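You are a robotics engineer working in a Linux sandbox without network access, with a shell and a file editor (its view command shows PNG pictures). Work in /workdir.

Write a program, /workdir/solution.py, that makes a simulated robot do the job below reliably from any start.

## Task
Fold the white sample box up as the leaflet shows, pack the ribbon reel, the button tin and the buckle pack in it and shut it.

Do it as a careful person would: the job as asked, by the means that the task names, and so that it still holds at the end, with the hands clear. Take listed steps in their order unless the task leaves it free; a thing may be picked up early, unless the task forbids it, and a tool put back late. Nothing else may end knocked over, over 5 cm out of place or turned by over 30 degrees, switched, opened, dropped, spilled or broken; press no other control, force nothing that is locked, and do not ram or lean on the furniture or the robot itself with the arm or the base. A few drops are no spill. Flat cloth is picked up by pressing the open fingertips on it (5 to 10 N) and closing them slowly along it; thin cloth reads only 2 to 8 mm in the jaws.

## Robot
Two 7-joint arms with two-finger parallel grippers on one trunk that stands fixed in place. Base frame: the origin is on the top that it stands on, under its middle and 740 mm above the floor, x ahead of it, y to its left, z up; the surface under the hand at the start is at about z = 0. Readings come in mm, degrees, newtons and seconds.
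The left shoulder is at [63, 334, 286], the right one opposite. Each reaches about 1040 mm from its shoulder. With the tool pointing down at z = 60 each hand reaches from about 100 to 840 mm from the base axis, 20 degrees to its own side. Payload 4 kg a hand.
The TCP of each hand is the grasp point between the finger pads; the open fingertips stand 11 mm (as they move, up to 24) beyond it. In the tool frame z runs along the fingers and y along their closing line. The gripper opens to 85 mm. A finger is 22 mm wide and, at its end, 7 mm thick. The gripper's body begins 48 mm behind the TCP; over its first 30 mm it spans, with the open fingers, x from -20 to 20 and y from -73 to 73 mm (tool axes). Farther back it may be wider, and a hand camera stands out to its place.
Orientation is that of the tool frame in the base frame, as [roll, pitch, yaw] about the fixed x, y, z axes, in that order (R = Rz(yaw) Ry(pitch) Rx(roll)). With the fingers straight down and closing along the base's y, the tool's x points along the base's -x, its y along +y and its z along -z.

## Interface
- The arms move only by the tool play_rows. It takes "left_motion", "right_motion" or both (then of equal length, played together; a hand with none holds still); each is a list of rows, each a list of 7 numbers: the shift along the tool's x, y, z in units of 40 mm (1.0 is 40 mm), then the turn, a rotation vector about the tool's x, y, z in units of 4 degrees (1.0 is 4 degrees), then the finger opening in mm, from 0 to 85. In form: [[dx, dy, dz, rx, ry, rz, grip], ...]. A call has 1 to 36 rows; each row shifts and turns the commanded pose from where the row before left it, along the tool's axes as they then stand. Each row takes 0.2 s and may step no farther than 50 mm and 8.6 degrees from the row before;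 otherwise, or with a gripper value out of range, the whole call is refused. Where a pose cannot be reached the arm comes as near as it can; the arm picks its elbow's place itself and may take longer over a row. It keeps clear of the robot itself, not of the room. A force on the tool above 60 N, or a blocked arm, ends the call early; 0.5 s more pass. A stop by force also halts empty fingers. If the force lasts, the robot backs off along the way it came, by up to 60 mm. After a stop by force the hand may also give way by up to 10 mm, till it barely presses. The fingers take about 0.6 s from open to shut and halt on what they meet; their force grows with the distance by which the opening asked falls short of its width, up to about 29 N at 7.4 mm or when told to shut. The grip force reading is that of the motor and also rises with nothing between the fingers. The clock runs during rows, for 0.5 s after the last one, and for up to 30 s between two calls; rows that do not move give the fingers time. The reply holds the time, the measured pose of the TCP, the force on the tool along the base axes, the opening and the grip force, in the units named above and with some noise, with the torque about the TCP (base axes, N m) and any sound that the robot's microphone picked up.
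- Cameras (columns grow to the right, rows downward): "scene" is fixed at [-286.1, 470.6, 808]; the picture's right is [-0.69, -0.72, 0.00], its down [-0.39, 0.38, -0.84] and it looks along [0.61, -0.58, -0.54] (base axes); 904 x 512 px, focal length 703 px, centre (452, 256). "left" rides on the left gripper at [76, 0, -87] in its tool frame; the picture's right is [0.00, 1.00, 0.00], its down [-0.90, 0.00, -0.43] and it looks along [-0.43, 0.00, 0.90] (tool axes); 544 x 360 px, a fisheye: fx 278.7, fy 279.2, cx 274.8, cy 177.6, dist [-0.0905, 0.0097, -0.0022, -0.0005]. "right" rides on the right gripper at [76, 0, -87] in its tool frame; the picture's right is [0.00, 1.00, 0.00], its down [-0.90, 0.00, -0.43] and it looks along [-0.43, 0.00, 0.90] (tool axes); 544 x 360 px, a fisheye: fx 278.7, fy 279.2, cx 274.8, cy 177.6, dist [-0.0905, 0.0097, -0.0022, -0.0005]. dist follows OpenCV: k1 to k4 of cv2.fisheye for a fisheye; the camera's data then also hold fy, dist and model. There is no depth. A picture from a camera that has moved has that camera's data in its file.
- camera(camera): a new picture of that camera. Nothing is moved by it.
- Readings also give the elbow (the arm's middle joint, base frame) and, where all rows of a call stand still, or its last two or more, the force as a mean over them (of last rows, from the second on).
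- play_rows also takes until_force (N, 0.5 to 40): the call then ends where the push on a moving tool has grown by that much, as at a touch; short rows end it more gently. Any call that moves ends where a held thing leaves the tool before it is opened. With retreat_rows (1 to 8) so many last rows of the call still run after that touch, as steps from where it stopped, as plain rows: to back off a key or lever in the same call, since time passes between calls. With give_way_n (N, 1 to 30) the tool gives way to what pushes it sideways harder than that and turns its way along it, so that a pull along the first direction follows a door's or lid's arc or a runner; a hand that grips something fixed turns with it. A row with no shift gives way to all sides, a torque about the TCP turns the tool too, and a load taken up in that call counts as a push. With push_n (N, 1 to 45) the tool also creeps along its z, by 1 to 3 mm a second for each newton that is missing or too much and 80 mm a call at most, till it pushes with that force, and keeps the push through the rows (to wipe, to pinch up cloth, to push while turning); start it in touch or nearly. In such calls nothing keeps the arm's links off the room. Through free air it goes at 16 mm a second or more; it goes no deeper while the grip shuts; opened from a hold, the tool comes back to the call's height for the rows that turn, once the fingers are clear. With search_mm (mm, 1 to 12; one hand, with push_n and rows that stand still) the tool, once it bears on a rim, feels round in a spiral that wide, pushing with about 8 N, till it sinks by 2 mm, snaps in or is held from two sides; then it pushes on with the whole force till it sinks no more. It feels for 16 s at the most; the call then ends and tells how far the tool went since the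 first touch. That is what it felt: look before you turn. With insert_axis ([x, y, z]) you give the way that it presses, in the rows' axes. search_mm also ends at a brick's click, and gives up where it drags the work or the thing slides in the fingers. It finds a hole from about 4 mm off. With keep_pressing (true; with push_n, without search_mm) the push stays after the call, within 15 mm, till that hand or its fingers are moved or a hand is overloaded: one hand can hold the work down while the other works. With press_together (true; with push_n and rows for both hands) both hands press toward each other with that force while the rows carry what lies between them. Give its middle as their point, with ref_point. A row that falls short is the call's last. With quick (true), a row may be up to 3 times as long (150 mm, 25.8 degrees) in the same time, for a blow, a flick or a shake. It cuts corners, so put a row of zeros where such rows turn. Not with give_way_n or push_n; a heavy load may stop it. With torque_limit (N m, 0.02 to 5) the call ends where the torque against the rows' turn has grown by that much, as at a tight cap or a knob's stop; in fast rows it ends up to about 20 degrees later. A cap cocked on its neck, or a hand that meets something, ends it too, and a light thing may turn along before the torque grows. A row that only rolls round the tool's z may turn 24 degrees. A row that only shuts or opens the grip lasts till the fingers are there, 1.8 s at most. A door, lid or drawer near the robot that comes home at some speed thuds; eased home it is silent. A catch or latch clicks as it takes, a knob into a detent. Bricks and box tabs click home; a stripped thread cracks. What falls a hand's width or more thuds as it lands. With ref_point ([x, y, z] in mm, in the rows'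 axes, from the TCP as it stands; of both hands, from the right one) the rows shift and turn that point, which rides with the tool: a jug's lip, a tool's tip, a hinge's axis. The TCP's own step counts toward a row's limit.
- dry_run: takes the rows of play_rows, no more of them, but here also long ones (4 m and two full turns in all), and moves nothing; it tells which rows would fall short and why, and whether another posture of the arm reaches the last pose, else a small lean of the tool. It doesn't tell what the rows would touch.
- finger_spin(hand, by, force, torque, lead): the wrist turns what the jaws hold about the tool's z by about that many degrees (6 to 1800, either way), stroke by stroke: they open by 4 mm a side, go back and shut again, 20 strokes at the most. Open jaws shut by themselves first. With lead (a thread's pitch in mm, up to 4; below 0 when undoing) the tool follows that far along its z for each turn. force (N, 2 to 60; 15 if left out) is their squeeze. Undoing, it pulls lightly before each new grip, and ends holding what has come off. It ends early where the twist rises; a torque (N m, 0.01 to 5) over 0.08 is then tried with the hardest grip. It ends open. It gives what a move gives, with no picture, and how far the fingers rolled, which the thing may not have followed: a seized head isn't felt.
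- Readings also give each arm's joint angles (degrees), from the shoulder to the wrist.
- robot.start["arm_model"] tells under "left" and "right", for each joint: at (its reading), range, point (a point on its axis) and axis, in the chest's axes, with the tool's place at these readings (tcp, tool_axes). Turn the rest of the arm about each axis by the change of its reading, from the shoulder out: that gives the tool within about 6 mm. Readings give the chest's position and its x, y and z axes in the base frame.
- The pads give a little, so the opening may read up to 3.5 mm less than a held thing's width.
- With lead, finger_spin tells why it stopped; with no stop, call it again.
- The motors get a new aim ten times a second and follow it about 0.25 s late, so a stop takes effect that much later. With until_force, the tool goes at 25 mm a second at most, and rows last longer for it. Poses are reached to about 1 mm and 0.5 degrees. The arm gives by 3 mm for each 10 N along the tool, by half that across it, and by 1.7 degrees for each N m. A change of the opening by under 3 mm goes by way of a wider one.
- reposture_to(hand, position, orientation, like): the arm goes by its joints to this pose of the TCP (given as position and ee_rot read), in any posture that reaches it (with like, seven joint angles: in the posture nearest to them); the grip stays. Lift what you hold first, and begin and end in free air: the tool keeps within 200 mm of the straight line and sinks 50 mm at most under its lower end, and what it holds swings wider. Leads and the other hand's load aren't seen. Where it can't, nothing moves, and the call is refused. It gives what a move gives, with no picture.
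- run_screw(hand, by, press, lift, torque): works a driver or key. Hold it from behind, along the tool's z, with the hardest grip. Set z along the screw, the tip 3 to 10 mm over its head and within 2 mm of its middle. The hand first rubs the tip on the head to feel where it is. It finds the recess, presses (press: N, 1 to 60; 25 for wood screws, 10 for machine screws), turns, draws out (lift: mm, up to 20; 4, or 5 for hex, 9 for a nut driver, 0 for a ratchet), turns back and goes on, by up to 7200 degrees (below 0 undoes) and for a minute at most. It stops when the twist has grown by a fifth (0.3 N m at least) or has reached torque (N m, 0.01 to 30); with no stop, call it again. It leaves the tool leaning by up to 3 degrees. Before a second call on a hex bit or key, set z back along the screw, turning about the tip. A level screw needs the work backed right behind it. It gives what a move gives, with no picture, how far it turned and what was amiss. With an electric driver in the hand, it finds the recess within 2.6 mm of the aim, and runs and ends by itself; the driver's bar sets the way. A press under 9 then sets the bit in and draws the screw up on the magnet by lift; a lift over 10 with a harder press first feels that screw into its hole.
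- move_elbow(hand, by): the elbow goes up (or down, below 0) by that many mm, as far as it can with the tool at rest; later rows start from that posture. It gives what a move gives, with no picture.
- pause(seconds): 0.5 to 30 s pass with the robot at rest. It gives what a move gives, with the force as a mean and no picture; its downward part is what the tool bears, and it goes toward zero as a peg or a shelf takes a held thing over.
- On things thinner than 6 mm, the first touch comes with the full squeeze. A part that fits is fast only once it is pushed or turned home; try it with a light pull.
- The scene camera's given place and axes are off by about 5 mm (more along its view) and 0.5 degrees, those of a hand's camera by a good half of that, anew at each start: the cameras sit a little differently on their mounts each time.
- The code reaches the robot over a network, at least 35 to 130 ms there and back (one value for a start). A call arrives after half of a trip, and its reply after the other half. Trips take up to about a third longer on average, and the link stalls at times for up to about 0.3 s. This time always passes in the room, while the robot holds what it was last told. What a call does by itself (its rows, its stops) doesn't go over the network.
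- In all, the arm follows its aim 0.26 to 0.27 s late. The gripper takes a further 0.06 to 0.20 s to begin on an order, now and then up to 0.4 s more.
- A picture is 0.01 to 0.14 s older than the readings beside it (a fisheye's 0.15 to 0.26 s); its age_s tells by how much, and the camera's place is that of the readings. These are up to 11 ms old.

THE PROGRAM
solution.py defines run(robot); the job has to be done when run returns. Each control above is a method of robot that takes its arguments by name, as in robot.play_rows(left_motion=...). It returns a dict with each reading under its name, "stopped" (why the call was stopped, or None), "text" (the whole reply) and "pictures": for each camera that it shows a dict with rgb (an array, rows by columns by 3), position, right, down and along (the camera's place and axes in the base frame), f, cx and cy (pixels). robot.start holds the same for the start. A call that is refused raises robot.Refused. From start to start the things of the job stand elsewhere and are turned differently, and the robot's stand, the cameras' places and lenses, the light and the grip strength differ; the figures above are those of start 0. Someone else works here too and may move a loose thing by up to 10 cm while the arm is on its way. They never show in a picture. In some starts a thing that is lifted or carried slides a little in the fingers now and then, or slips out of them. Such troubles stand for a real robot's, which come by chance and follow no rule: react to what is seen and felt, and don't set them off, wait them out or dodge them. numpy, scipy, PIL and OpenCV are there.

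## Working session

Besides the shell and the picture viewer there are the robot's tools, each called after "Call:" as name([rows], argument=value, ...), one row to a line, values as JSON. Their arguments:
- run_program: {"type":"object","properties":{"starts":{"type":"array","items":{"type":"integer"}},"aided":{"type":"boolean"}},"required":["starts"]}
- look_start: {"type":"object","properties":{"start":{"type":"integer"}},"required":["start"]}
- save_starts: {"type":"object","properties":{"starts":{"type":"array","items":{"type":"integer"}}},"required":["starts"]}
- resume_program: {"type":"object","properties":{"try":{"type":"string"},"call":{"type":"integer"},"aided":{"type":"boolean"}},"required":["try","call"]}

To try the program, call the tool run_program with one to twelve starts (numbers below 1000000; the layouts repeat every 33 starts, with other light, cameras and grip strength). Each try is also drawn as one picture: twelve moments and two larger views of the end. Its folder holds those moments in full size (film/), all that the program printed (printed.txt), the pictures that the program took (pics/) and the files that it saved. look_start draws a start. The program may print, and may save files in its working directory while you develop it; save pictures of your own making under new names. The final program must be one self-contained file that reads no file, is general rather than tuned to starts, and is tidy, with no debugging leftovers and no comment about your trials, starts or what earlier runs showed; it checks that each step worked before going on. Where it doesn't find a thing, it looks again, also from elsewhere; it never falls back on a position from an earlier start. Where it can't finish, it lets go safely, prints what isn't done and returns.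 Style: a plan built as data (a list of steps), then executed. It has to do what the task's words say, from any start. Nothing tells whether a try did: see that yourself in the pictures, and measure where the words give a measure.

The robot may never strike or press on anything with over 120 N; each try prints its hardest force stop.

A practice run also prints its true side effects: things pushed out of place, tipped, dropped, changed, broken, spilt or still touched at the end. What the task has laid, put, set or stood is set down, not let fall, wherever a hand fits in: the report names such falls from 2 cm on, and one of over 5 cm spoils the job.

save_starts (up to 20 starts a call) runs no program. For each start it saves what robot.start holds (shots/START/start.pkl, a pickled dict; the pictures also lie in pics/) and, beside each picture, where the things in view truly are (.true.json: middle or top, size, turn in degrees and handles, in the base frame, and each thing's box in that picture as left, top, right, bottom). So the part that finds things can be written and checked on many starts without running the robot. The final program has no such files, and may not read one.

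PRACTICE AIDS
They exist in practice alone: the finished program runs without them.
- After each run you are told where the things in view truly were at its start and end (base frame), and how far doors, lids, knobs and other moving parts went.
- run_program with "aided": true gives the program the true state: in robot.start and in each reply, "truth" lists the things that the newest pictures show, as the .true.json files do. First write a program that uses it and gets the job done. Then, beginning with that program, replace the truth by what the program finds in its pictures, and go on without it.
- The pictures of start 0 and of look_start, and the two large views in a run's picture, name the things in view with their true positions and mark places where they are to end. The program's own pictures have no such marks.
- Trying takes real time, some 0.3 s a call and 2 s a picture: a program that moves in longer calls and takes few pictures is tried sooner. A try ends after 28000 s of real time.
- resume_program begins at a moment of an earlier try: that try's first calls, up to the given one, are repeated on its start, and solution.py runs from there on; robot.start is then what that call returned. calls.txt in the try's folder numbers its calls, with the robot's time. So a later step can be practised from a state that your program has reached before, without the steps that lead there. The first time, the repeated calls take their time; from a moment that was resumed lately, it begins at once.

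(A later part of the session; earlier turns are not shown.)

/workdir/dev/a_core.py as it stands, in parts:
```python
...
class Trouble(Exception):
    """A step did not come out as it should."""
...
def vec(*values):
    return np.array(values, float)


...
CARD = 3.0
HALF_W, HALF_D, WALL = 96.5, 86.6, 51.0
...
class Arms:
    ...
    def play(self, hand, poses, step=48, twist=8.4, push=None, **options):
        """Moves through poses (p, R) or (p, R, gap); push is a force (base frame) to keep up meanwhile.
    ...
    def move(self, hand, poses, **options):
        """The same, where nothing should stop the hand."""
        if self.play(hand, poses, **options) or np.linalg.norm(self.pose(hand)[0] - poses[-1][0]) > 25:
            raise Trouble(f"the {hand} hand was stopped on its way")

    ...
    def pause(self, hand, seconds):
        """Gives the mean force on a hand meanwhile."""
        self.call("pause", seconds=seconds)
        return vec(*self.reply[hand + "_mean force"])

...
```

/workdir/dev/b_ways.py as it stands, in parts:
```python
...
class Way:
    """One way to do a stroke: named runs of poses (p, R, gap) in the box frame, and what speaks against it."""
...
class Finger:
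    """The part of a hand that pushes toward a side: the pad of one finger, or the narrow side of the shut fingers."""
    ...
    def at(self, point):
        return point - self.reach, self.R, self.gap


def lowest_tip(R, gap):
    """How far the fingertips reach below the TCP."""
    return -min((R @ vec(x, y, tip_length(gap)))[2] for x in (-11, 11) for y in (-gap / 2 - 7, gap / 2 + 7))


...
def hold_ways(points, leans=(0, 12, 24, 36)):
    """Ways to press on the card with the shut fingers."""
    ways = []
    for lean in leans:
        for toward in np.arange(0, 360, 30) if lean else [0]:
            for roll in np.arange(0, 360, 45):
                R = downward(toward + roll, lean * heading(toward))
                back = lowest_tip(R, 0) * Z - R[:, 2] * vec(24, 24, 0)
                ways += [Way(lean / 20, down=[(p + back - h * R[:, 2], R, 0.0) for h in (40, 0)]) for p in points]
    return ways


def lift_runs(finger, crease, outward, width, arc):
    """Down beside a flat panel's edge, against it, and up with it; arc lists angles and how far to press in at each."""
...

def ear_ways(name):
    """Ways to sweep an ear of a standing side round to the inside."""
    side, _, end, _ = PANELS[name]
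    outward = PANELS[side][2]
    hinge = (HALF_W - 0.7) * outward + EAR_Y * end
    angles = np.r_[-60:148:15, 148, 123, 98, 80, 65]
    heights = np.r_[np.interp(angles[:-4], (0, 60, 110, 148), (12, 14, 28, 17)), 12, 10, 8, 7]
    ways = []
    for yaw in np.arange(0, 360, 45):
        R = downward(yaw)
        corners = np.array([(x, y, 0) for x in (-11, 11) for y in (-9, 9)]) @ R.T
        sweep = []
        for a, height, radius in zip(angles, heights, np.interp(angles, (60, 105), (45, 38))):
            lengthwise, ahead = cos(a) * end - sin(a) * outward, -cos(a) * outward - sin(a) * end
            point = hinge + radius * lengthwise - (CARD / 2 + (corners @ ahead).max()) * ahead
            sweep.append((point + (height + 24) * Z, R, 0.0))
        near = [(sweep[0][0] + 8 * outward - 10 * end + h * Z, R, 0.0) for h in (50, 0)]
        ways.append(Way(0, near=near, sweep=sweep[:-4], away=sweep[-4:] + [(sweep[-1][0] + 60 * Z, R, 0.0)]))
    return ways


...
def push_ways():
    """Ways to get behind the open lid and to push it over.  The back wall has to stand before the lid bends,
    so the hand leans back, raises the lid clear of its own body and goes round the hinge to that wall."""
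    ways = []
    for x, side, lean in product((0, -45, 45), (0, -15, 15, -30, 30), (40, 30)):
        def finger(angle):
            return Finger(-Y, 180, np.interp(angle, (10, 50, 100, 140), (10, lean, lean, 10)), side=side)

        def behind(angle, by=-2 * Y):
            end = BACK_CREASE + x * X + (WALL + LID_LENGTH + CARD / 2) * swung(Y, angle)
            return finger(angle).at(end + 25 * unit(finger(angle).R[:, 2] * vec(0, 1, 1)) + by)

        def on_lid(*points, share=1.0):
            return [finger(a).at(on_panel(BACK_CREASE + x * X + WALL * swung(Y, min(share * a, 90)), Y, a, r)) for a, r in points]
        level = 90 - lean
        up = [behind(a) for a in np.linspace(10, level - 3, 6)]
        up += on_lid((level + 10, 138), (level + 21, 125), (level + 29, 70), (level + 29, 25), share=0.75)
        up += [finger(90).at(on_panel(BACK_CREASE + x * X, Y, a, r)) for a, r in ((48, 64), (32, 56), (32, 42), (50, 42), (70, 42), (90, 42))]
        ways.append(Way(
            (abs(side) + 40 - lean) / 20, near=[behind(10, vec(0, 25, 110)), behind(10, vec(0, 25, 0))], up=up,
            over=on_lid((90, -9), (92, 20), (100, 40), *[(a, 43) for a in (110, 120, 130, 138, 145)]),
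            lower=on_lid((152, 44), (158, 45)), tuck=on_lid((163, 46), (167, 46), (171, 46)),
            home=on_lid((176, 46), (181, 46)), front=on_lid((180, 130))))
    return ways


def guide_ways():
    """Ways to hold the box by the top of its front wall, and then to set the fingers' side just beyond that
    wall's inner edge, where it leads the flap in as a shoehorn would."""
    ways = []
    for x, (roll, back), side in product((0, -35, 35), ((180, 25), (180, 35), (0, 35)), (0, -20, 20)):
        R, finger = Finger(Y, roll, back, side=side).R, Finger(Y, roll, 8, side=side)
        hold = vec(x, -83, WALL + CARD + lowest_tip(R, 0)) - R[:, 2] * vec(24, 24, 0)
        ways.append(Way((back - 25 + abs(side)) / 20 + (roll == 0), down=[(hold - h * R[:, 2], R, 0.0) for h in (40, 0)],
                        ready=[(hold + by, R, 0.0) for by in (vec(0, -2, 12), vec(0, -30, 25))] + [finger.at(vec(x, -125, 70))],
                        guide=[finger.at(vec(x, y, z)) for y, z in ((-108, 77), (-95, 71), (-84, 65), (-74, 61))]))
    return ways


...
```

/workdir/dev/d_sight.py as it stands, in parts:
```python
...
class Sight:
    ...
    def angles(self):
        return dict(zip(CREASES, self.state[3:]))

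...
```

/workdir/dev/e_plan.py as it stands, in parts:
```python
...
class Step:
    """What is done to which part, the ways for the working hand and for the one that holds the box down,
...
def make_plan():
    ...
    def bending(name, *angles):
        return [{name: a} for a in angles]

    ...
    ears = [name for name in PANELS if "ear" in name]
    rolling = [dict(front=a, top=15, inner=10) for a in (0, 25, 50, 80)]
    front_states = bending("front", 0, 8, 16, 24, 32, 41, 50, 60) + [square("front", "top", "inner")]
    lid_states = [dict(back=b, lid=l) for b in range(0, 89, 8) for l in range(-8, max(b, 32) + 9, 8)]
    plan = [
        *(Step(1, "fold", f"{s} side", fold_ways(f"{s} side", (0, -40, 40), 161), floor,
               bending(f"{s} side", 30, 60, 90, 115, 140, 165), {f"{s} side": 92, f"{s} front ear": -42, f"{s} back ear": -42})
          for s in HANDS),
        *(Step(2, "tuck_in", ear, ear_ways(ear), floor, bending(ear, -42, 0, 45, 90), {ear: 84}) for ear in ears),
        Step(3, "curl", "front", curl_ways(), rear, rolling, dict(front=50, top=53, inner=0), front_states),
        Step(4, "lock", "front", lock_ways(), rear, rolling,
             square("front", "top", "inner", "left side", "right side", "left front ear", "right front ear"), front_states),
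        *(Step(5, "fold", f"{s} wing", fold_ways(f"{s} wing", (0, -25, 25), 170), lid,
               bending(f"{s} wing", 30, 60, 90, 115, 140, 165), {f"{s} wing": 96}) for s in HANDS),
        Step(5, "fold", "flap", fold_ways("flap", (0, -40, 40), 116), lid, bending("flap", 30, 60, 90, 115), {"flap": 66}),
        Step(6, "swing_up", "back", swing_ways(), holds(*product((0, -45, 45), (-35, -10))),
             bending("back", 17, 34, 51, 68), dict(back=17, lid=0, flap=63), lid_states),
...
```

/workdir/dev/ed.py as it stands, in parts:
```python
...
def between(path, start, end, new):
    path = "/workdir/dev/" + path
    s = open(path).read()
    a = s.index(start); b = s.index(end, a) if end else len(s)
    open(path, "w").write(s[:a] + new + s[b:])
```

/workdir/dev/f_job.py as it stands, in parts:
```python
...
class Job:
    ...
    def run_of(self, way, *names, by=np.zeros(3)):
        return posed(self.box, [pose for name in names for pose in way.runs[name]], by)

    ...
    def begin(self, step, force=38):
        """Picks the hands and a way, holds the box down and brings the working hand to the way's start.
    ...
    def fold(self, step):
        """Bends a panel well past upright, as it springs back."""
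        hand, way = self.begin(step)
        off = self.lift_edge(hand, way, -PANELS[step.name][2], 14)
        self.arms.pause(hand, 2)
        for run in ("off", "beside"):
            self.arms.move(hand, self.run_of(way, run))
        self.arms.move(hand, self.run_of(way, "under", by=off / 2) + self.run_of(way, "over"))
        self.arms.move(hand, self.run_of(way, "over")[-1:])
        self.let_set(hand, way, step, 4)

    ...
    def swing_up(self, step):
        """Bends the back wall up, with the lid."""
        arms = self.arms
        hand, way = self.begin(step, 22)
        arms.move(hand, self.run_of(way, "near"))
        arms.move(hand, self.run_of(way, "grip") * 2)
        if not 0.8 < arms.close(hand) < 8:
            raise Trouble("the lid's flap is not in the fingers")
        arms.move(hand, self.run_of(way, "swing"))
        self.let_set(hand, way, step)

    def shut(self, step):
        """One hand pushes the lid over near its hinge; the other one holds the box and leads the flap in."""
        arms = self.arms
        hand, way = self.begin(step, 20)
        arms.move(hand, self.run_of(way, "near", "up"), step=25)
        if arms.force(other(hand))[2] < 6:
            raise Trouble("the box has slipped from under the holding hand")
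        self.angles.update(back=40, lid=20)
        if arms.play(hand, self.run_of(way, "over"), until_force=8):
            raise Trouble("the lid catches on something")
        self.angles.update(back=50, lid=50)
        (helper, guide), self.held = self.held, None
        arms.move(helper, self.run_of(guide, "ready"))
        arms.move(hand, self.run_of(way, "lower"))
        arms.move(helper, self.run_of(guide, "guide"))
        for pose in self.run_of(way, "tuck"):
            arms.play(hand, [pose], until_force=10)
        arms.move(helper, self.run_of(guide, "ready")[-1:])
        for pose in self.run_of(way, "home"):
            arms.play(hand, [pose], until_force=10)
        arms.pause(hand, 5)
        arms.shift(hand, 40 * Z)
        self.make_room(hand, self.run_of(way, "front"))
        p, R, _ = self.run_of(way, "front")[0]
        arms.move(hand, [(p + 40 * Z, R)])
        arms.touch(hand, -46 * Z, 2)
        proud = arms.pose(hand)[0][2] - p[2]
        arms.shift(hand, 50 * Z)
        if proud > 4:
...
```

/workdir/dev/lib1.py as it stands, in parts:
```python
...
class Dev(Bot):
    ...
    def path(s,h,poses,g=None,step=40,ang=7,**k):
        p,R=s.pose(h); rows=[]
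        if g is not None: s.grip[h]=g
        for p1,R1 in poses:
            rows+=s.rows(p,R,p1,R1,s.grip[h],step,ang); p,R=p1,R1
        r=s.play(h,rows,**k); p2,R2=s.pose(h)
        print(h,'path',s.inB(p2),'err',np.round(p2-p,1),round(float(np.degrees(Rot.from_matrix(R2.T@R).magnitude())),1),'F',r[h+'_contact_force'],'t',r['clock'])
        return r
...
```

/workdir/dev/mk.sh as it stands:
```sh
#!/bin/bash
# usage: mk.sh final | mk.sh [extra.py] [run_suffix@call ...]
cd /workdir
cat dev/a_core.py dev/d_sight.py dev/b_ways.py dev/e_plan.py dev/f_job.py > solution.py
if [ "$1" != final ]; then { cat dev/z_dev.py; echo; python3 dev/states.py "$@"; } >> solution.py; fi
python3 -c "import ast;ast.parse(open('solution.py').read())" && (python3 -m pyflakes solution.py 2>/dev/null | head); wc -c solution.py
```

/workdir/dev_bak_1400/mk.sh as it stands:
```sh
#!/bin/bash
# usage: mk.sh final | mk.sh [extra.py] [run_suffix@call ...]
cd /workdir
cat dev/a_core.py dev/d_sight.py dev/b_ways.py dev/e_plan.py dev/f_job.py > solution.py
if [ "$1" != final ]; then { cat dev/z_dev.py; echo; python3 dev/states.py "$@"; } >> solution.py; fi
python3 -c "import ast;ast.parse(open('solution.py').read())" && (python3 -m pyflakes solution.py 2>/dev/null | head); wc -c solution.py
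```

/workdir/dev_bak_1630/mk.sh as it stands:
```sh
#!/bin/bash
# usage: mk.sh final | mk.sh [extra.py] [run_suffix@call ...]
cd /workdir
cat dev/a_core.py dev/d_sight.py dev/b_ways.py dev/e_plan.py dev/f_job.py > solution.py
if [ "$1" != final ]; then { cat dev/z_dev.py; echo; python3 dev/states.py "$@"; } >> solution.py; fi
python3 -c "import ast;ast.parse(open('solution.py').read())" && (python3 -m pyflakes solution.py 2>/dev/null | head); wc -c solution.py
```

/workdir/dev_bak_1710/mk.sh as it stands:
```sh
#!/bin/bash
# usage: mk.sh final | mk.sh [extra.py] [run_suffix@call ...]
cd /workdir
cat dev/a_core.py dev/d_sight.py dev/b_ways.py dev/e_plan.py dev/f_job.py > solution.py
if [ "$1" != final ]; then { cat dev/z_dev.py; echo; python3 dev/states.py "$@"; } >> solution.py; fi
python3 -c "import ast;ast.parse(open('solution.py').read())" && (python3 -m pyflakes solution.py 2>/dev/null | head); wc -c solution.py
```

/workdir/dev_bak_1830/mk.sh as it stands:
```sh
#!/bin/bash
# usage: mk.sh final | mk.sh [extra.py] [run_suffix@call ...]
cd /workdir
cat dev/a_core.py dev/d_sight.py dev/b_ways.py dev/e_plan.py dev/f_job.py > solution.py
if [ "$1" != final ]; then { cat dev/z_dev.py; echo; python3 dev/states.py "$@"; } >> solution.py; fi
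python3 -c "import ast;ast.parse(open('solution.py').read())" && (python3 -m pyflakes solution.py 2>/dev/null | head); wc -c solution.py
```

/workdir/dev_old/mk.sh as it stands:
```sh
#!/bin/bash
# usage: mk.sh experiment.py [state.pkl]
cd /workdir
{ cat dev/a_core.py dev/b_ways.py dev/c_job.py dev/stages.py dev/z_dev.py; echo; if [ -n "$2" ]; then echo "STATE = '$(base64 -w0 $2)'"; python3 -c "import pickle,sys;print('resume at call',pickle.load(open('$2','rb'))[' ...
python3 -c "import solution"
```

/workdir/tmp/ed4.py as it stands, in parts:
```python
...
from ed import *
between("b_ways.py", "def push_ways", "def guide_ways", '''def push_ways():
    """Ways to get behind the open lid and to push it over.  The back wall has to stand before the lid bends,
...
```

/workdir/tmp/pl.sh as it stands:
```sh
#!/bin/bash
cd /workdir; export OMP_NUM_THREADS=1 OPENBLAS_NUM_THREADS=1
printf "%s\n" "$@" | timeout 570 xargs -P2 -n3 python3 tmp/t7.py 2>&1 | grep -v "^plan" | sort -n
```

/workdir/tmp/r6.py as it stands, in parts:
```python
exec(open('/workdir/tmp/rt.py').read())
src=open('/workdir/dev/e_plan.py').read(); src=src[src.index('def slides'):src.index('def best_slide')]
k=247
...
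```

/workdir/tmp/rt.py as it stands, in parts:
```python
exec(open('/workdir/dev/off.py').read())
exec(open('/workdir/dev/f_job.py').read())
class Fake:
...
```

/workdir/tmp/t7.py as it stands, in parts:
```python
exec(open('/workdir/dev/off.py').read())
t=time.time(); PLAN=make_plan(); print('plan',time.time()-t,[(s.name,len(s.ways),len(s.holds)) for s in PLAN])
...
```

```bash
cd /workdir; python3 - <<'E'
import sys; sys.path.insert(0,'/workdir/dev'); from ed import *
sub('b_ways.py','def ear_ways(name):','def ear_ways(name, up_to):')
sub('b_ways.py','''    angles = np.r_[-60:148:15, 148, 123, 98, 80, 65]''','''    angles = np.r_[-60:148:15, up_to, 123, 98, 80, 65]''')
sub('e_plan.py','''        *(Step(2, "tuck_in", ear, ear_ways(ear), floor, bending(ear, -42, 0, 45, 90), {ear: 84}) for ear in ears),''',
'''        *(Step(2, "tuck_in", ear, ear_ways(ear, 157 if "back" in ear else 148), floor, bending(ear, -42, 0, 45, 90), {ear: 85})
          for ear in ears),''')
sub('f_job.py','hand, way = self.begin(step, 22)','hand, way = self.begin(step)')
sub('b_ways.py','(10, lean, lean, 10)), side=side)','(10, lean, lean, 22)), side=side)')
between('b_ways.py','            over=on_lid((90, -9)','    return ways\n\n\ndef guide_ways','''            over=on_lid((90, -9), (92, 20), (100, 40), (110, 43), (120, 48), (130, 55), (138, 62), (145, 68)),
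            lower=on_lid((152, 70)), tuck=on_lid((158, 70), (164, 70), (169, 70)),
            home=on_lid((174, 70), (178, 70), (182, 70)), front=on_lid((180, 130))))
''')
between('b_ways.py','        R, finger = Finger(Y, roll, back, side=side).R','    return ways\n\n\ndef grip_way','''        def edge(*points):
            return [Finger(Y, roll, lean, side=side).at(vec(x, y, z)) for y, z, lean in points]
        R = Finger(Y, roll, back, side=side).R
        hold = vec(x, -80.5, WALL + CARD / 2 + lowest_tip(R, 0)) - R[:, 2] * vec(24, 24, 0)
        ways.append(Way((back - 25 + abs(side)) / 20 + (roll == 0), down=[(hold - h * R[:, 2], R, 0.0) for h in (40, 0)],
                        ready=[(hold + by, R, 0.0) for by in (vec(0, -2, 14), vec(0, -32, 27))] + edge((-125, 80, 8)),
                        guide=edge((-108, 86, 8), (-92, 80, 8), (-82, 72, 8), (-73, 66, 8), (-65, 64, 8)),
                        yielding=edge((-67, 64, 12), (-70, 64, 15), (-125, 80, 8))))
''')
between('f_job.py','        if arms.play(hand, self.run_of(way, "over"), until_force=8):','        arms.pause(hand, 5)','''        if arms.play(hand, self.run_of(way, "over"), until_force=13):
            raise Trouble("the lid catches on something")
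        self.angles.update(back=70, lid=50)
        (helper, guide), self.held = self.held, None
        arms.move(helper, self.run_of(guide, "ready"))
        arms.move(hand, self.run_of(way, "lower"))
        arms.move(helper, self.run_of(guide, "guide"))
        for pose, back_off in zip(self.run_of(way, "tuck"), self.run_of(guide, "yielding")):
            if arms.play(hand, [pose], until_force=11):
                arms.move(helper, self.run_of(guide, "ready")[-1:])
                raise Trouble("the flap does not go in")
            arms.move(helper, [back_off])
        for pose in self.run_of(way, "home"):
            arms.play(hand, [pose], until_force=9)
''')
E
grep -n "def shut" -A42 dev/f_job.py | tail -16; tmp/pl.sh 114 118 131 122 100 103 2>&1 | tail -12
```

```text
471-        arms.touch(hand, -46 * Z, 2)
472-        proud = arms.pose(hand)[0][2] - p[2]
473-        arms.shift(hand, 50 * Z)
474-        if proud > 4:
475-            raise Trouble("the lid has not gone home")
476-        self.angles.update(step.result)
477-        if not self.find_box() or min(self.angles["back"], self.angles["lid"]) < 80:
478-            raise Trouble("the lid is not seen to stay shut")
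479-
480-    # ------------------------------------------------------------ packing
481-
482-    def plan_packing(self, step, todo):
483-        """The ways to pack a thing, with the box and the other things as they will be by then."""
484-        earlier = [s for s in todo if s.stage < step.stage]
485-        angles = self.angles | {name: a for s in earlier for name, a in s.result.items()}
486-        packed = self.packed | {s.name: np.r_[SLOTS[s.name][:2], 90] for s in earlier if s.name in SLOTS}
100 57s rs1 >>R10 ls1 lfe1 rfe1 rbe1 lbe1 f1 f1 f1 rw2 lw2 b1 rr2 bt2 bp0 l1
103 10s ls2 >>L3 rs1 rfe1 lbe2 lfe2 >>L34 rbe1 f1 f1 f1 rw2 lw2 b1 rr2 bt0 bp2 l1
114 37s rs5 >>L9 ls3 rbe1 rfe5 >>R27L17 lbe2 lfe3 f6 >>R25 f4 f2 lw3 >>L46 rw2 b2 rr2 bt0 bp0 l3
118 11s ls5 >>L18R23R7 rs2 lfe1 rfe2 >>R35 rbe1 lbe2 >>R12 f1 f3 f2 rw2 lw2 b2 rr3 bt2 bp0 l2
122 27s ls7 >>R26 rs2 rfe1 lfe3 >>L27 lbe2 rbe3 f2 f2 >>L31 rw4 lw4 f4 b2 rr0 bt1 bp3 l2
131 22s >>R2 rs2 >>R3R4L18 ls2 rbe1 rfe1 lbe5 >>R27 lfe3 f3 f2 f2 >>R30L5 rw3 lw3 b2 rr2 bt2 bp4 l0
```

```bash
cd /workdir; dev/mk.sh
```

```text
112036 solution.py
```

Call:
run_program(starts=[46,52,47,56,39,48,51,57,58,59,61,62], aided=true)

```text
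start 46: the program ran to its end; ended at 898 s after 638 calls; force stops 0; side effects: none; picture: runs/082_start46/film.png
truly, at the start (base frame, mm): white sample box middle [216.0, 144.0, 2.0], turned 11.0 degrees; ribbon reel middle [237.0, -158.0, 19.0], turned 86.0 degrees; white sample box inside top [216.0, 145.0, 3.0], turned 11.0 degrees; button tin middle [152.0, -152.0, 18.0], turned 86.0 degrees; buckle pack middle [55.0, -145.0, 18.0], turned 86.0 degrees; white sample box right front ear middle [358.0, 57.0, 2.0], turned to -0.0 degrees (shut 90.0, open 0.0); white sample box right side middle [336.0, 167.0, 2.0], turned to -0.0 degrees (shut 90.0, open 0.0); white sample box wall top middle [243.0, 5.0, 2.0], turned to -0.0 degrees (shut 90.0, open 0.0); white sample box front wall middle [238.0, 34.0, 2.0], turned to -0.0 degrees (shut 90.0, open 0.0); white sample box inner wall middle [249.0, -23.0, 2.0], turned to -0.0 degrees (shut 90.0, open 0.0); white sample box right back ear middle [314.0, 277.0, 2.0], turned to 0.0 degrees (shut 90.0, open 0.0); trimmings board middle [142.0, -151.0, 5.0], turned 86.0 degrees
truly, at the end (base frame, mm): white sample box middle [232.0, 75.0, 2.0], turned -20.0 degrees; white sample box wall top middle [204.0, -4.0, 53.0], turned to 90.2 degrees (shut 90.0, open 0.0); white sample box front wall middle [202.0, -7.0, 27.0], turned to 89.4 degrees (shut 90.0, open 0.0); white sample box inner wall middle [205.0, 0.0, 27.0], turned to 89.0 degrees (shut 90.0, open 0.0); white sample box lid flap middle [206.0, 4.0, 25.0], turned to 85.1 degrees (shut 90.0, open 0.0); white sample box lid middle [235.0, 81.0, 49.0], turned to 94.6 degrees (shut 90.0, open 0.0); white sample box right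 side middle [323.0, 42.0, 27.0], turned to 90.0 degrees (shut 90.0, open 0.0); white sample box right lid wing middle [318.0, 48.0, 29.0], turned to 97.3 degrees (shut 90.0, open 0.0); trimmings board middle [142.0, -151.0, 5.0], turned 86.0 degrees; white sample box left side middle [142.0, 108.0, 27.0], turned to 90.3 degrees (shut 90.0, open 0.0); white sample box back wall middle [262.0, 157.0, 27.0], turned to 87.7 degrees (shut 90.0, open 0.0)
truly, parts that move: white sample box right front ear turns from 90 (shut) to 0 (open) degrees: -0 at the start, -74.6 to 144.5 on the way, 89.8 at the end; white sample box right side turns from 90 (shut) to 0 (open) degrees: -0 at the start, -0 to 159.8 on the way, 90 at the end; white sample box wall top turns from 90 (shut) to 0 (open) degrees: -0 at the start, -0 to 96.9 on the way, 90.2 at the end; white sample box front wall turns from 90 (shut) to 0 (open) degrees: -0 at the start, -0.1 to 90.6 on the way, 89.4 at the end; white sample box inner wall turns from 90 (shut) to 0 (open) degrees: -0 at the start, -1.5 to 110.4 on the way, 89 at the end; white sample box right back ear turns from 90 (shut) to 0 (open) degrees: 0 at the start, -74.6 to 155.5 on the way, 89.5 at the end; white sample box back wall turns from 90 (shut) to 0 (open) degrees: -0 at the start, -1 to 90.5 on the way, 87.7 at the end; white sample box left side turns from 90 (shut) to 0 (open) degrees: 0 at the start, 0 to 160.3 on the way, 90.3 at the end
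The box is folded, packed and shut.
calls 638 t898 cpu82 slides 3 maxerr 3.0 short 0; 586:lids:the flap does not go in

start 52: the program ran to its end; ended at 905 s after 664 calls; force stops 0; side effects: none; picture: runs/082_start52/film.png
truly, at the start (base frame, mm): white sample box middle [265.0, 145.0, 2.0], turned -5.0 degrees; ribbon reel middle [53.0, -144.0, 19.0], turned -110.0 degrees; white sample box inside top [265.0, 146.0, 3.0], turned -5.0 degrees; button tin middle [133.0, -173.0, 18.0], turned -110.0 degrees; buckle pack middle [226.0, -206.0, 18.0], turned -110.0 degrees; white sample box right front ear middle [376.0, 22.0, 2.0], turned to -0.0 degrees (shut 90.0, open 0.0); white sample box right side middle [386.0, 134.0, 2.0], turned to -0.0 degrees (shut 90.0, open 0.0); white sample box front wall middle [254.0, 33.0, 2.0], turned to -0.0 degrees (shut 90.0, open 0.0); white sample box right back ear middle [396.0, 245.0, 2.0], turned to 0.0 degrees (shut 90.0, open 0.0); white sample box wall top middle [252.0, 4.0, 2.0], turned to -0.0 degrees (shut 90.0, open 0.0); white sample box inner wall middle [249.0, -24.0, 2.0], turned to -0.0 degrees (shut 90.0, open 0.0); white sample box back wall middle [275.0, 257.0, 2.0], turned to -0.0 degrees (shut 90.0, open 0.0); white sample box right lid wing middle [396.0, 356.0, 2.0], turned to 0.0 degrees (shut 90.0, open 0.0); white sample box left front ear middle [133.0, 44.0, 2.0], turned to -0.0 degrees (shut 90.0, open 0.0); white sample box left side middle [143.0, 156.0, 2.0], turned to 0.0 degrees (shut 90.0, open 0.0); trimmings board middle [143.0, -176.0, 5.0], turned -110.0 degrees
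truly, at the end (base frame, mm): white sample box right side middle [383.0, 144.0, 27.0], turned to 90.1 degrees (shut 90.0, open 0.0); white sample box right lid wing middle [376.0, 147.0, 29.0], turned to 97.4 degrees (shut 90.0, open 0.0); white sample box lid middle [288.0, 127.0, 49.0], turned to 94.6 degrees (shut 90.0, open 0.0); white sample box wall top middle [311.0, 39.0, 52.0], turned to 92.0 degrees (shut 90.0, open 0.0); white sample box inner wall middle [310.0, 43.0, 27.0], turned to 87.2 degrees (shut 90.0, open 0.0); white sample box lid flap middle [309.0, 47.0, 25.0], turned to 85.1 degrees (shut 90.0, open 0.0); white sample box front wall middle [312.0, 36.0, 27.0], turned to 89.4 degrees (shut 90.0, open 0.0); white sample box back wall middle [268.0, 205.0, 27.0], turned to 87.7 degrees (shut 90.0, open 0.0); white sample box left side middle [197.0, 96.0, 27.0], turned to 89.7 degrees (shut 90.0, open 0.0); trimmings board middle [143.0, -176.0, 5.0], turned -110.0 degrees
truly, parts that move: white sample box right front ear turns from 90 (shut) to 0 (open) degrees: -0 at the start, -73.8 to 144.2 on the way, 89.6 at the end; white sample box right side turns from 90 (shut) to 0 (open) degrees: -0 at the start, -0 to 159.5 on the way, 90.1 at the end; white sample box front wall turns from 90 (shut) to 0 (open) degrees: -0 at the start, -0.1 to 90.8 on the way, 89.4 at the end; white sample box right back ear turns from 90 (shut) to 0 (open) degrees: 0 at the start, -73.7 to 154.8 on the way, 89.5 at the end; white sample box wall top turns from 90 (shut) to 0 (open) degrees: -0 at the start, -0 to 97.7 on the way, 92 at the end; white sample box inner wall turns from 90 (shut) to 0 (open) degrees: -0 at the start, -2 to 109.6 on the way,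 87.2 at the end; white sample box back wall turns from 90 (shut) to 0 (open) degrees: -0 at the start, -0.2 to 90.5 on the way, 87.7 at the end; white sample box right lid wing turns from 90 (shut) to 0 (open) degrees: 0 at the start, 0 to 167.9 on the way, 97.4 at the end
The box is folded, packed and shut.
calls 664 t905 cpu81 slides 3 maxerr 3.4 short 0; 301:frontl:the tabs have not clicked in; 612:lids:the flap does not go in

start 47: the program ran to its end; ended at 1218 s after 797 calls; force stops 0; side effects: none; picture: runs/082_start47/film.png
truly, at the start (base frame, mm): white sample box middle [40.0, -162.0, 2.0], turned 5.0 degrees; ribbon reel middle [202.0, -506.0, 19.0], turned 158.0 degrees; white sample box inside top [40.0, -161.0, 3.0], turned 5.0 degrees; button tin middle [170.0, -585.0, 18.0], turned 158.0 degrees; buckle pack middle [133.0, -676.0, 18.0], turned 158.0 degrees; trimmings board middle [166.0, -594.0, 5.0], turned 158.0 degrees; white sample box right back ear middle [152.0, -40.0, 2.0], turned to 0.0 degrees (shut 90.0, open 0.0); white sample box right side middle [162.0, -152.0, 2.0], turned to 0.0 degrees (shut 90.0, open 0.0); white sample box right front ear middle [172.0, -264.0, 2.0], turned to -0.0 degrees (shut 90.0, open 0.0); white sample box right lid wing middle [132.0, 69.0, 2.0], turned to 0.0 degrees (shut 90.0, open 0.0); teal t-shirt middle [-278.0, -654.0, 36.0]; sample basket middle [-270.0, -650.0, 30.0], turned 90.0 degrees
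truly, at the end (base frame, mm): white sample box inside top [-20.0, 161.0, 3.0], turned -88.0 degrees; white sample box wall top middle [-105.0, 158.0, 53.0], turned to 88.7 degrees (shut 90.0, open 0.0); white sample box front wall middle [-108.0, 158.0, 27.0], turned to 89.4 degrees (shut 90.0, open 0.0); white sample box inner wall middle [-101.0, 158.0, 28.0], turned to 90.5 degrees (shut 90.0, open 0.0); white sample box lid flap middle [-96.0, 158.0, 25.0], turned to 85.1 degrees (shut 90.0, open 0.0); white sample box back wall middle [66.0, 163.0, 27.0], turned to 87.7 degrees (shut 90.0, open 0.0); white sample box right lid wing middle [-14.0, 72.0, 29.0], turned to 98.0 degrees (shut 90.0, open 0.0); white sample box right side middle [-18.0, 64.0, 27.0], turned to 90.1 degrees (shut 90.0, open 0.0); white sample box lid middle [-14.0, 161.0, 49.0], turned to 94.6 degrees (shut 90.0, open 0.0); white sample box left side middle [-24.0, 257.0, 27.0], turned to 89.9 degrees (shut 90.0, open 0.0); checked neckerchief middle [-292.0, 369.0, 21.0]
truly, parts that move: white sample box right back ear turns from 90 (shut) to 0 (open) degrees: 0 at the start, -75.3 to 154.1 on the way, 89.5 at the end; white sample box right side turns from 90 (shut) to 0 (open) degrees: 0 at the start, 0 to 160 on the way, 90.1 at the end; white sample box right front ear turns from 90 (shut) to 0 (open) degrees: -0 at the start, -75.3 to 143.4 on the way, 89.6 at the end; white sample box right lid wing turns from 90 (shut) to 0 (open) degrees: 0 at the start, 0 to 168 on the way, 98 at the end; white sample box inner wall turns from 90 (shut) to 0 (open) degrees: -0 at the start, -1.6 to 107.5 on the way, 90.5 at the end; white sample box wall top turns from 90 (shut) to 0 (open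) degrees: -0 at the start, -0 to 96.6 on the way, 88.7 at the end; white sample box front wall turns from 90 (shut) to 0 (open) degrees: -0 at the start, -0 to 90.5 on the way, 89.4 at the end; white sample box left front ear turns from 90 (shut) to 0 (open) degrees: -0 at the start, -75.3 to 145.4 on the way, 89.6 at the end
The box is folded, packed and shut.
calls 797 t1218 cpu162 slides 7 maxerr 3.3 short 0; 614:backs:the right hand would fall short; 688:btp:the button tin slipped from the fingers

start 56: the program ran to its end; ended at 885 s after 620 calls; force stops 0; side effects: none; picture: runs/082_start56/film.png
truly, at the start (base frame, mm): white sample box middle [242.0, 109.0, 2.0], turned 16.0 degrees; ribbon reel middle [250.0, -190.0, 19.0], turned 87.0 degrees; white sample box inside top [242.0, 110.0, 3.0], turned 16.0 degrees; button tin middle [165.0, -185.0, 18.0], turned 87.0 degrees; buckle pack middle [67.0, -179.0, 18.0], turned 87.0 degrees; white sample box right front ear middle [391.0, 35.0, 2.0], turned to -0.0 degrees (shut 90.0, open 0.0); white sample box wall top middle [282.0, -27.0, 2.0], turned to -0.0 degrees (shut 90.0, open 0.0); white sample box inner wall middle [290.0, -54.0, 2.0], turned to -0.0 degrees (shut 90.0, open 0.0); white sample box front wall middle [274.0, 1.0, 2.0], turned to -0.0 degrees (shut 90.0, open 0.0); white sample box right side middle [360.0, 143.0, 2.0], turned to 0.0 degrees (shut 90.0, open 0.0); white sample box left front ear middle [156.0, -33.0, 2.0], turned to -0.0 degrees (shut 90.0, open 0.0); white sample box left side middle [125.0, 75.0, 2.0], turned to 0.0 degrees (shut 90.0, open 0.0); white sample box right back ear middle [328.0, 250.0, 2.0], turned to 0.0 degrees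 (shut 90.0, open 0.0); trimmings board middle [155.0, -184.0, 5.0], turned 87.0 degrees; white sample box back wall middle [211.0, 217.0, 2.0], turned to -0.0 degrees (shut 90.0, open 0.0); white sample box left back ear middle [94.0, 182.0, 2.0], turned to 0.0 degrees (shut 90.0, open 0.0)
truly, at the end (base frame, mm): white sample box back wall middle [258.0, 250.0, 27.0], turned to 87.7 degrees (shut 90.0, open 0.0); white sample box lid middle [283.0, 327.0, 49.0], turned to 94.6 degrees (shut 90.0, open 0.0); white sample box left lid wing middle [369.0, 301.0, 29.0], turned to 97.7 degrees (shut 90.0, open 0.0); white sample box left side middle [377.0, 303.0, 27.0], turned to 89.8 degrees (shut 90.0, open 0.0); white sample box wall top middle [312.0, 413.0, 52.0], turned to 93.9 degrees (shut 90.0, open 0.0); white sample box right side middle [194.0, 364.0, 27.0], turned to 89.9 degrees (shut 90.0, open 0.0); white sample box front wall middle [313.0, 416.0, 27.0], turned to 89.5 degrees (shut 90.0, open 0.0); white sample box inner wall middle [311.0, 409.0, 27.0], turned to 85.3 degrees (shut 90.0, open 0.0); white sample box lid flap middle [309.0, 405.0, 25.0], turned to 85.1 degrees (shut 90.0, open 0.0)
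truly, parts that move: white sample box right front ear turns from 90 (shut) to 0 (open) degrees: -0 at the start, -74 to 147.4 on the way, 89.6 at the end; white sample box wall top turns from 90 (shut) to 0 (open) degrees: -0 at the start, -0 to 96.8 on the way, 93.9 at the end; white sample box inner wall turns from 90 (shut) to 0 (open) degrees: -0 at the start, -1.6 to 109.7 on the way, 85.3 at the end; white sample box front wall turns from 90 (shut) to 0 (open) degrees: -0 at the start, -0 to 90.6 on the way, 89.5 at the end; white sample box right side turns from 90 (shut) to 0 (open) degrees: 0 at the start, 0 to 159.6 on the way, 89.9 at the end; white sample box left front ear turns from 90 (shut) to 0 (open) degrees: -0 at the start, -73.9 to 147.8 on the way, 89.6 at the end; white sample box left side turns from 90 (shut) to 0 (open) degrees: 0 at the start, 0 to 159.6 on the way, 89.8 at the end; white sample box right back ear turns from 90 (shut) to 0 (open) degrees: 0 at the start, -74 to 154.6 on the way, 89.5 at the end
The box is folded, packed and shut.
calls 620 t885 cpu98 slides 2 maxerr 2.7 short 0; 479:btp:the button tin slipped from the fingers; 532:bpp:the buckle pack slipped from the fingers

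start 39: the program ran to its end; ended at 779 s after 535 calls; force stops 0; side effects: none; picture: runs/082_start39/film.png
truly, at the start (base frame, mm): white sample box middle [327.0, 454.0, 2.0], turned 103.0 degrees; ribbon reel middle [534.0, 698.0, 19.0], turned -124.0 degrees; white sample box inside top [326.0, 454.0, 3.0], turned 103.0 degrees; button tin middle [604.0, 650.0, 18.0], turned -124.0 degrees; buckle pack middle [685.0, 595.0, 18.0], turned -124.0 degrees; sample box leaflet middle [531.0, 201.0, 133.0], turned -137.0 degrees; white sample box right front ear middle [409.0, 599.0, 2.0], turned to -0.0 degrees (shut 90.0, open 0.0); white sample box inner wall middle [492.0, 493.0, 2.0], turned to -0.0 degrees (shut 90.0, open 0.0); white sample box wall top middle [465.0, 486.0, 2.0], turned to -0.0 degrees (shut 90.0, open 0.0); white sample box front wall middle [437.0, 480.0, 2.0], turned to -0.0 degrees (shut 90.0, open 0.0); trimmings board middle [612.0, 645.0, 5.0], turned -124.0 degrees; white sample box right side middle [299.0, 573.0, 2.0], turned to 0.0 degrees (shut 90.0, open 0.0); white sample box left front ear middle [465.0, 361.0, 2.0], turned to -0.0 degrees (shut 90.0, open 0.0); checked neckerchief middle [228.0, -255.0, 21.0]; white sample box left side middle [355.0, 335.0, 2.0], turned to -0.0 degrees (shut 90.0, open 0.0); white sample box right back ear middle [191.0, 547.0, 2.0], turned to 0.0 degrees (shut 90.0, open 0.0)
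truly, at the end (base frame, mm): white sample box inside top [272.0, 290.0, 3.0], turned -27.0 degrees; white sample box wall top middle [232.0, 214.0, 52.0], turned to 92.7 degrees (shut 90.0, open 0.0); white sample box front wall middle [231.0, 211.0, 27.0], turned to 89.5 degrees (shut 90.0, open 0.0); white sample box inner wall middle [234.0, 217.0, 27.0], turned to 86.5 degrees (shut 90.0, open 0.0); white sample box lid flap middle [236.0, 221.0, 25.0], turned to 85.1 degrees (shut 90.0, open 0.0); white sample box lid middle [274.0, 294.0, 49.0], turned to 94.6 degrees (shut 90.0, open 0.0); white sample box right side middle [356.0, 244.0, 27.0], turned to 91.4 degrees (shut 90.0, open 0.0); trimmings board middle [612.0, 645.0, 5.0], turned -124.0 degrees; white sample box left lid wing middle [194.0, 333.0, 29.0], turned to 97.9 degrees (shut 90.0, open 0.0); white sample box left side middle [185.0, 333.0, 27.0], turned to 89.9 degrees (shut 90.0, open 0.0); white sample box back wall middle [311.0, 366.0, 27.0], turned to 87.7 degrees (shut 90.0, open 0.0); sample box leaflet middle [531.0, 201.0, 133.0], turned -137.0 degrees
truly, parts that move: white sample box right front ear turns from 90 (shut) to 0 (open) degrees: -0 at the start, -73.9 to 142.6 on the way, 89.6 at the end; white sample box inner wall turns from 90 (shut) to 0 (open) degrees: -0 at the start, -1.6 to 108.2 on the way, 86.5 at the end; white sample box wall top turns from 90 (shut) to 0 (open) degrees: -0 at the start, -0 to 97 on the way, 92.7 at the end; white sample box front wall turns from 90 (shut) to 0 (open) degrees: -0 at the start, -0 to 90.8 on the way, 89.5 at the end; white sample box right side turns from 90 (shut) to 0 (open) degrees: 0 at the start, 0 to 159.6 on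 the way, 91.4 at the end; white sample box left front ear turns from 90 (shut) to 0 (open) degrees: -0 at the start, -74 to 145.3 on the way, 89.6 at the end; white sample box left side turns from 90 (shut) to 0 (open) degrees: -0 at the start, -0 to 159.6 on the way, 89.9 at the end; white sample box right back ear turns from 90 (shut) to 0 (open) degrees: 0 at the start, -73.9 to 154.6 on the way, 89.5 at the end
The box is folded, packed and shut.
calls 535 t779 cpu51 slides 2 maxerr 2.9 short 0

start 48: the program ran to its end; ended at 761 s after 548 calls; force stops 0; side effects: none; picture: runs/082_start48/film.png
truly, at the start (base frame, mm): white sample box middle [342.0, 368.0, 2.0], turned 135.0 degrees; ribbon reel middle [604.0, 579.0, 19.0], turned 21.0 degrees; white sample box inside top [341.0, 367.0, 3.0], turned 135.0 degrees; button tin middle [574.0, 658.0, 18.0], turned 21.0 degrees; buckle pack middle [539.0, 750.0, 18.0], turned 21.0 degrees; sample box leaflet middle [543.0, 127.0, 133.0], turned -119.0 degrees; white sample box left lid wing middle [263.0, 132.0, 2.0], turned to 0.0 degrees (shut 90.0, open 0.0); white sample box left back ear middle [348.0, 203.0, 2.0], turned to 0.0 degrees (shut 90.0, open 0.0); white sample box right front ear middle [336.0, 534.0, 2.0], turned to -0.0 degrees (shut 90.0, open 0.0); white sample box front wall middle [422.0, 447.0, 2.0], turned to -0.0 degrees (shut 90.0, open 0.0); white sample box wall top middle [442.0, 468.0, 2.0], turned to -0.0 degrees (shut 90.0, open 0.0); white sample box inner wall middle [462.0, 488.0, 2.0], turned to -0.0 degrees (shut 90.0, open 0.0); white sample box right side middle [256.0, 455.0, 2.0], turned to 0.0 degrees (shut 90.0, open 0.0); white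 sample box left side middle [428.0, 282.0, 2.0], turned to 0.0 degrees (shut 90.0, open 0.0); white sample box lid middle [186.0, 214.0, 2.0], turned to 0.0 degrees (shut 90.0, open 0.0); checked neckerchief middle [228.0, -255.0, 21.0]
truly, at the end (base frame, mm): white sample box wall top middle [266.0, 204.0, 53.0], turned to 85.0 degrees (shut 90.0, open 0.0); white sample box front wall middle [265.0, 201.0, 27.0], turned to 89.5 degrees (shut 90.0, open 0.0); white sample box inner wall middle [268.0, 207.0, 28.0], turned to 94.2 degrees (shut 90.0, open 0.0); white sample box lid middle [308.0, 282.0, 49.0], turned to 92.3 degrees (shut 90.0, open 0.0); white sample box back wall middle [347.0, 354.0, 27.0], turned to 90.0 degrees (shut 90.0, open 0.0); white sample box right side middle [391.0, 232.0, 27.0], turned to 89.5 degrees (shut 90.0, open 0.0); white sample box left lid wing middle [228.0, 322.0, 29.0], turned to 96.7 degrees (shut 90.0, open 0.0); white sample box left side middle [221.0, 323.0, 27.0], turned to 89.5 degrees (shut 90.0, open 0.0); trimmings board middle [571.0, 668.0, 5.0], turned 21.0 degrees; sample box leaflet middle [543.0, 127.0, 133.0], turned -119.0 degrees
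truly, parts that move: white sample box left lid wing turns from 90 (shut) to 0 (open) degrees: 0 at the start, 0 to 166 on the way, 96.7 at the end; white sample box left back ear turns from 90 (shut) to 0 (open) degrees: 0 at the start, -73.5 to 153.5 on the way, 89.6 at the end; white sample box right front ear turns from 90 (shut) to 0 (open) degrees: -0 at the start, -75.8 to 145 on the way, 89.6 at the end; white sample box front wall turns from 90 (shut) to 0 (open) degrees: -0 at the start, -0 to 91.1 on the way, 89.5 at the end; white sample box wall top turns from 90 (shut) to 0 (open) degrees: -0 at the start, -0 to 85.9 on the way, 85 at the end; white sample box inner wall turns from 90 (shut) to 0 (open) degrees: -0 at the start, -1.6 to 109.5 on the way, 94.2 at the end; white sample box right side turns from 90 (shut) to 0 (open) degrees: 0 at the start, 0 to 160.2 on the way, 89.5 at the end; white sample box left side turns from 90 (shut) to 0 (open) degrees: 0 at the start, 0 to 159.5 on the way, 89.5 at the end
The box is folded, packed and shut.
calls 548 t761 cpu77 slides 1 maxerr 7.3 short 0; 473:lids:the flap does not go in; 494:lids:the box is not to be seen as it should b

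start 51: the program ran to its end; ended at 852 s after 577 calls; force stops 0; side effects: none; picture: runs/082_start51/film.png
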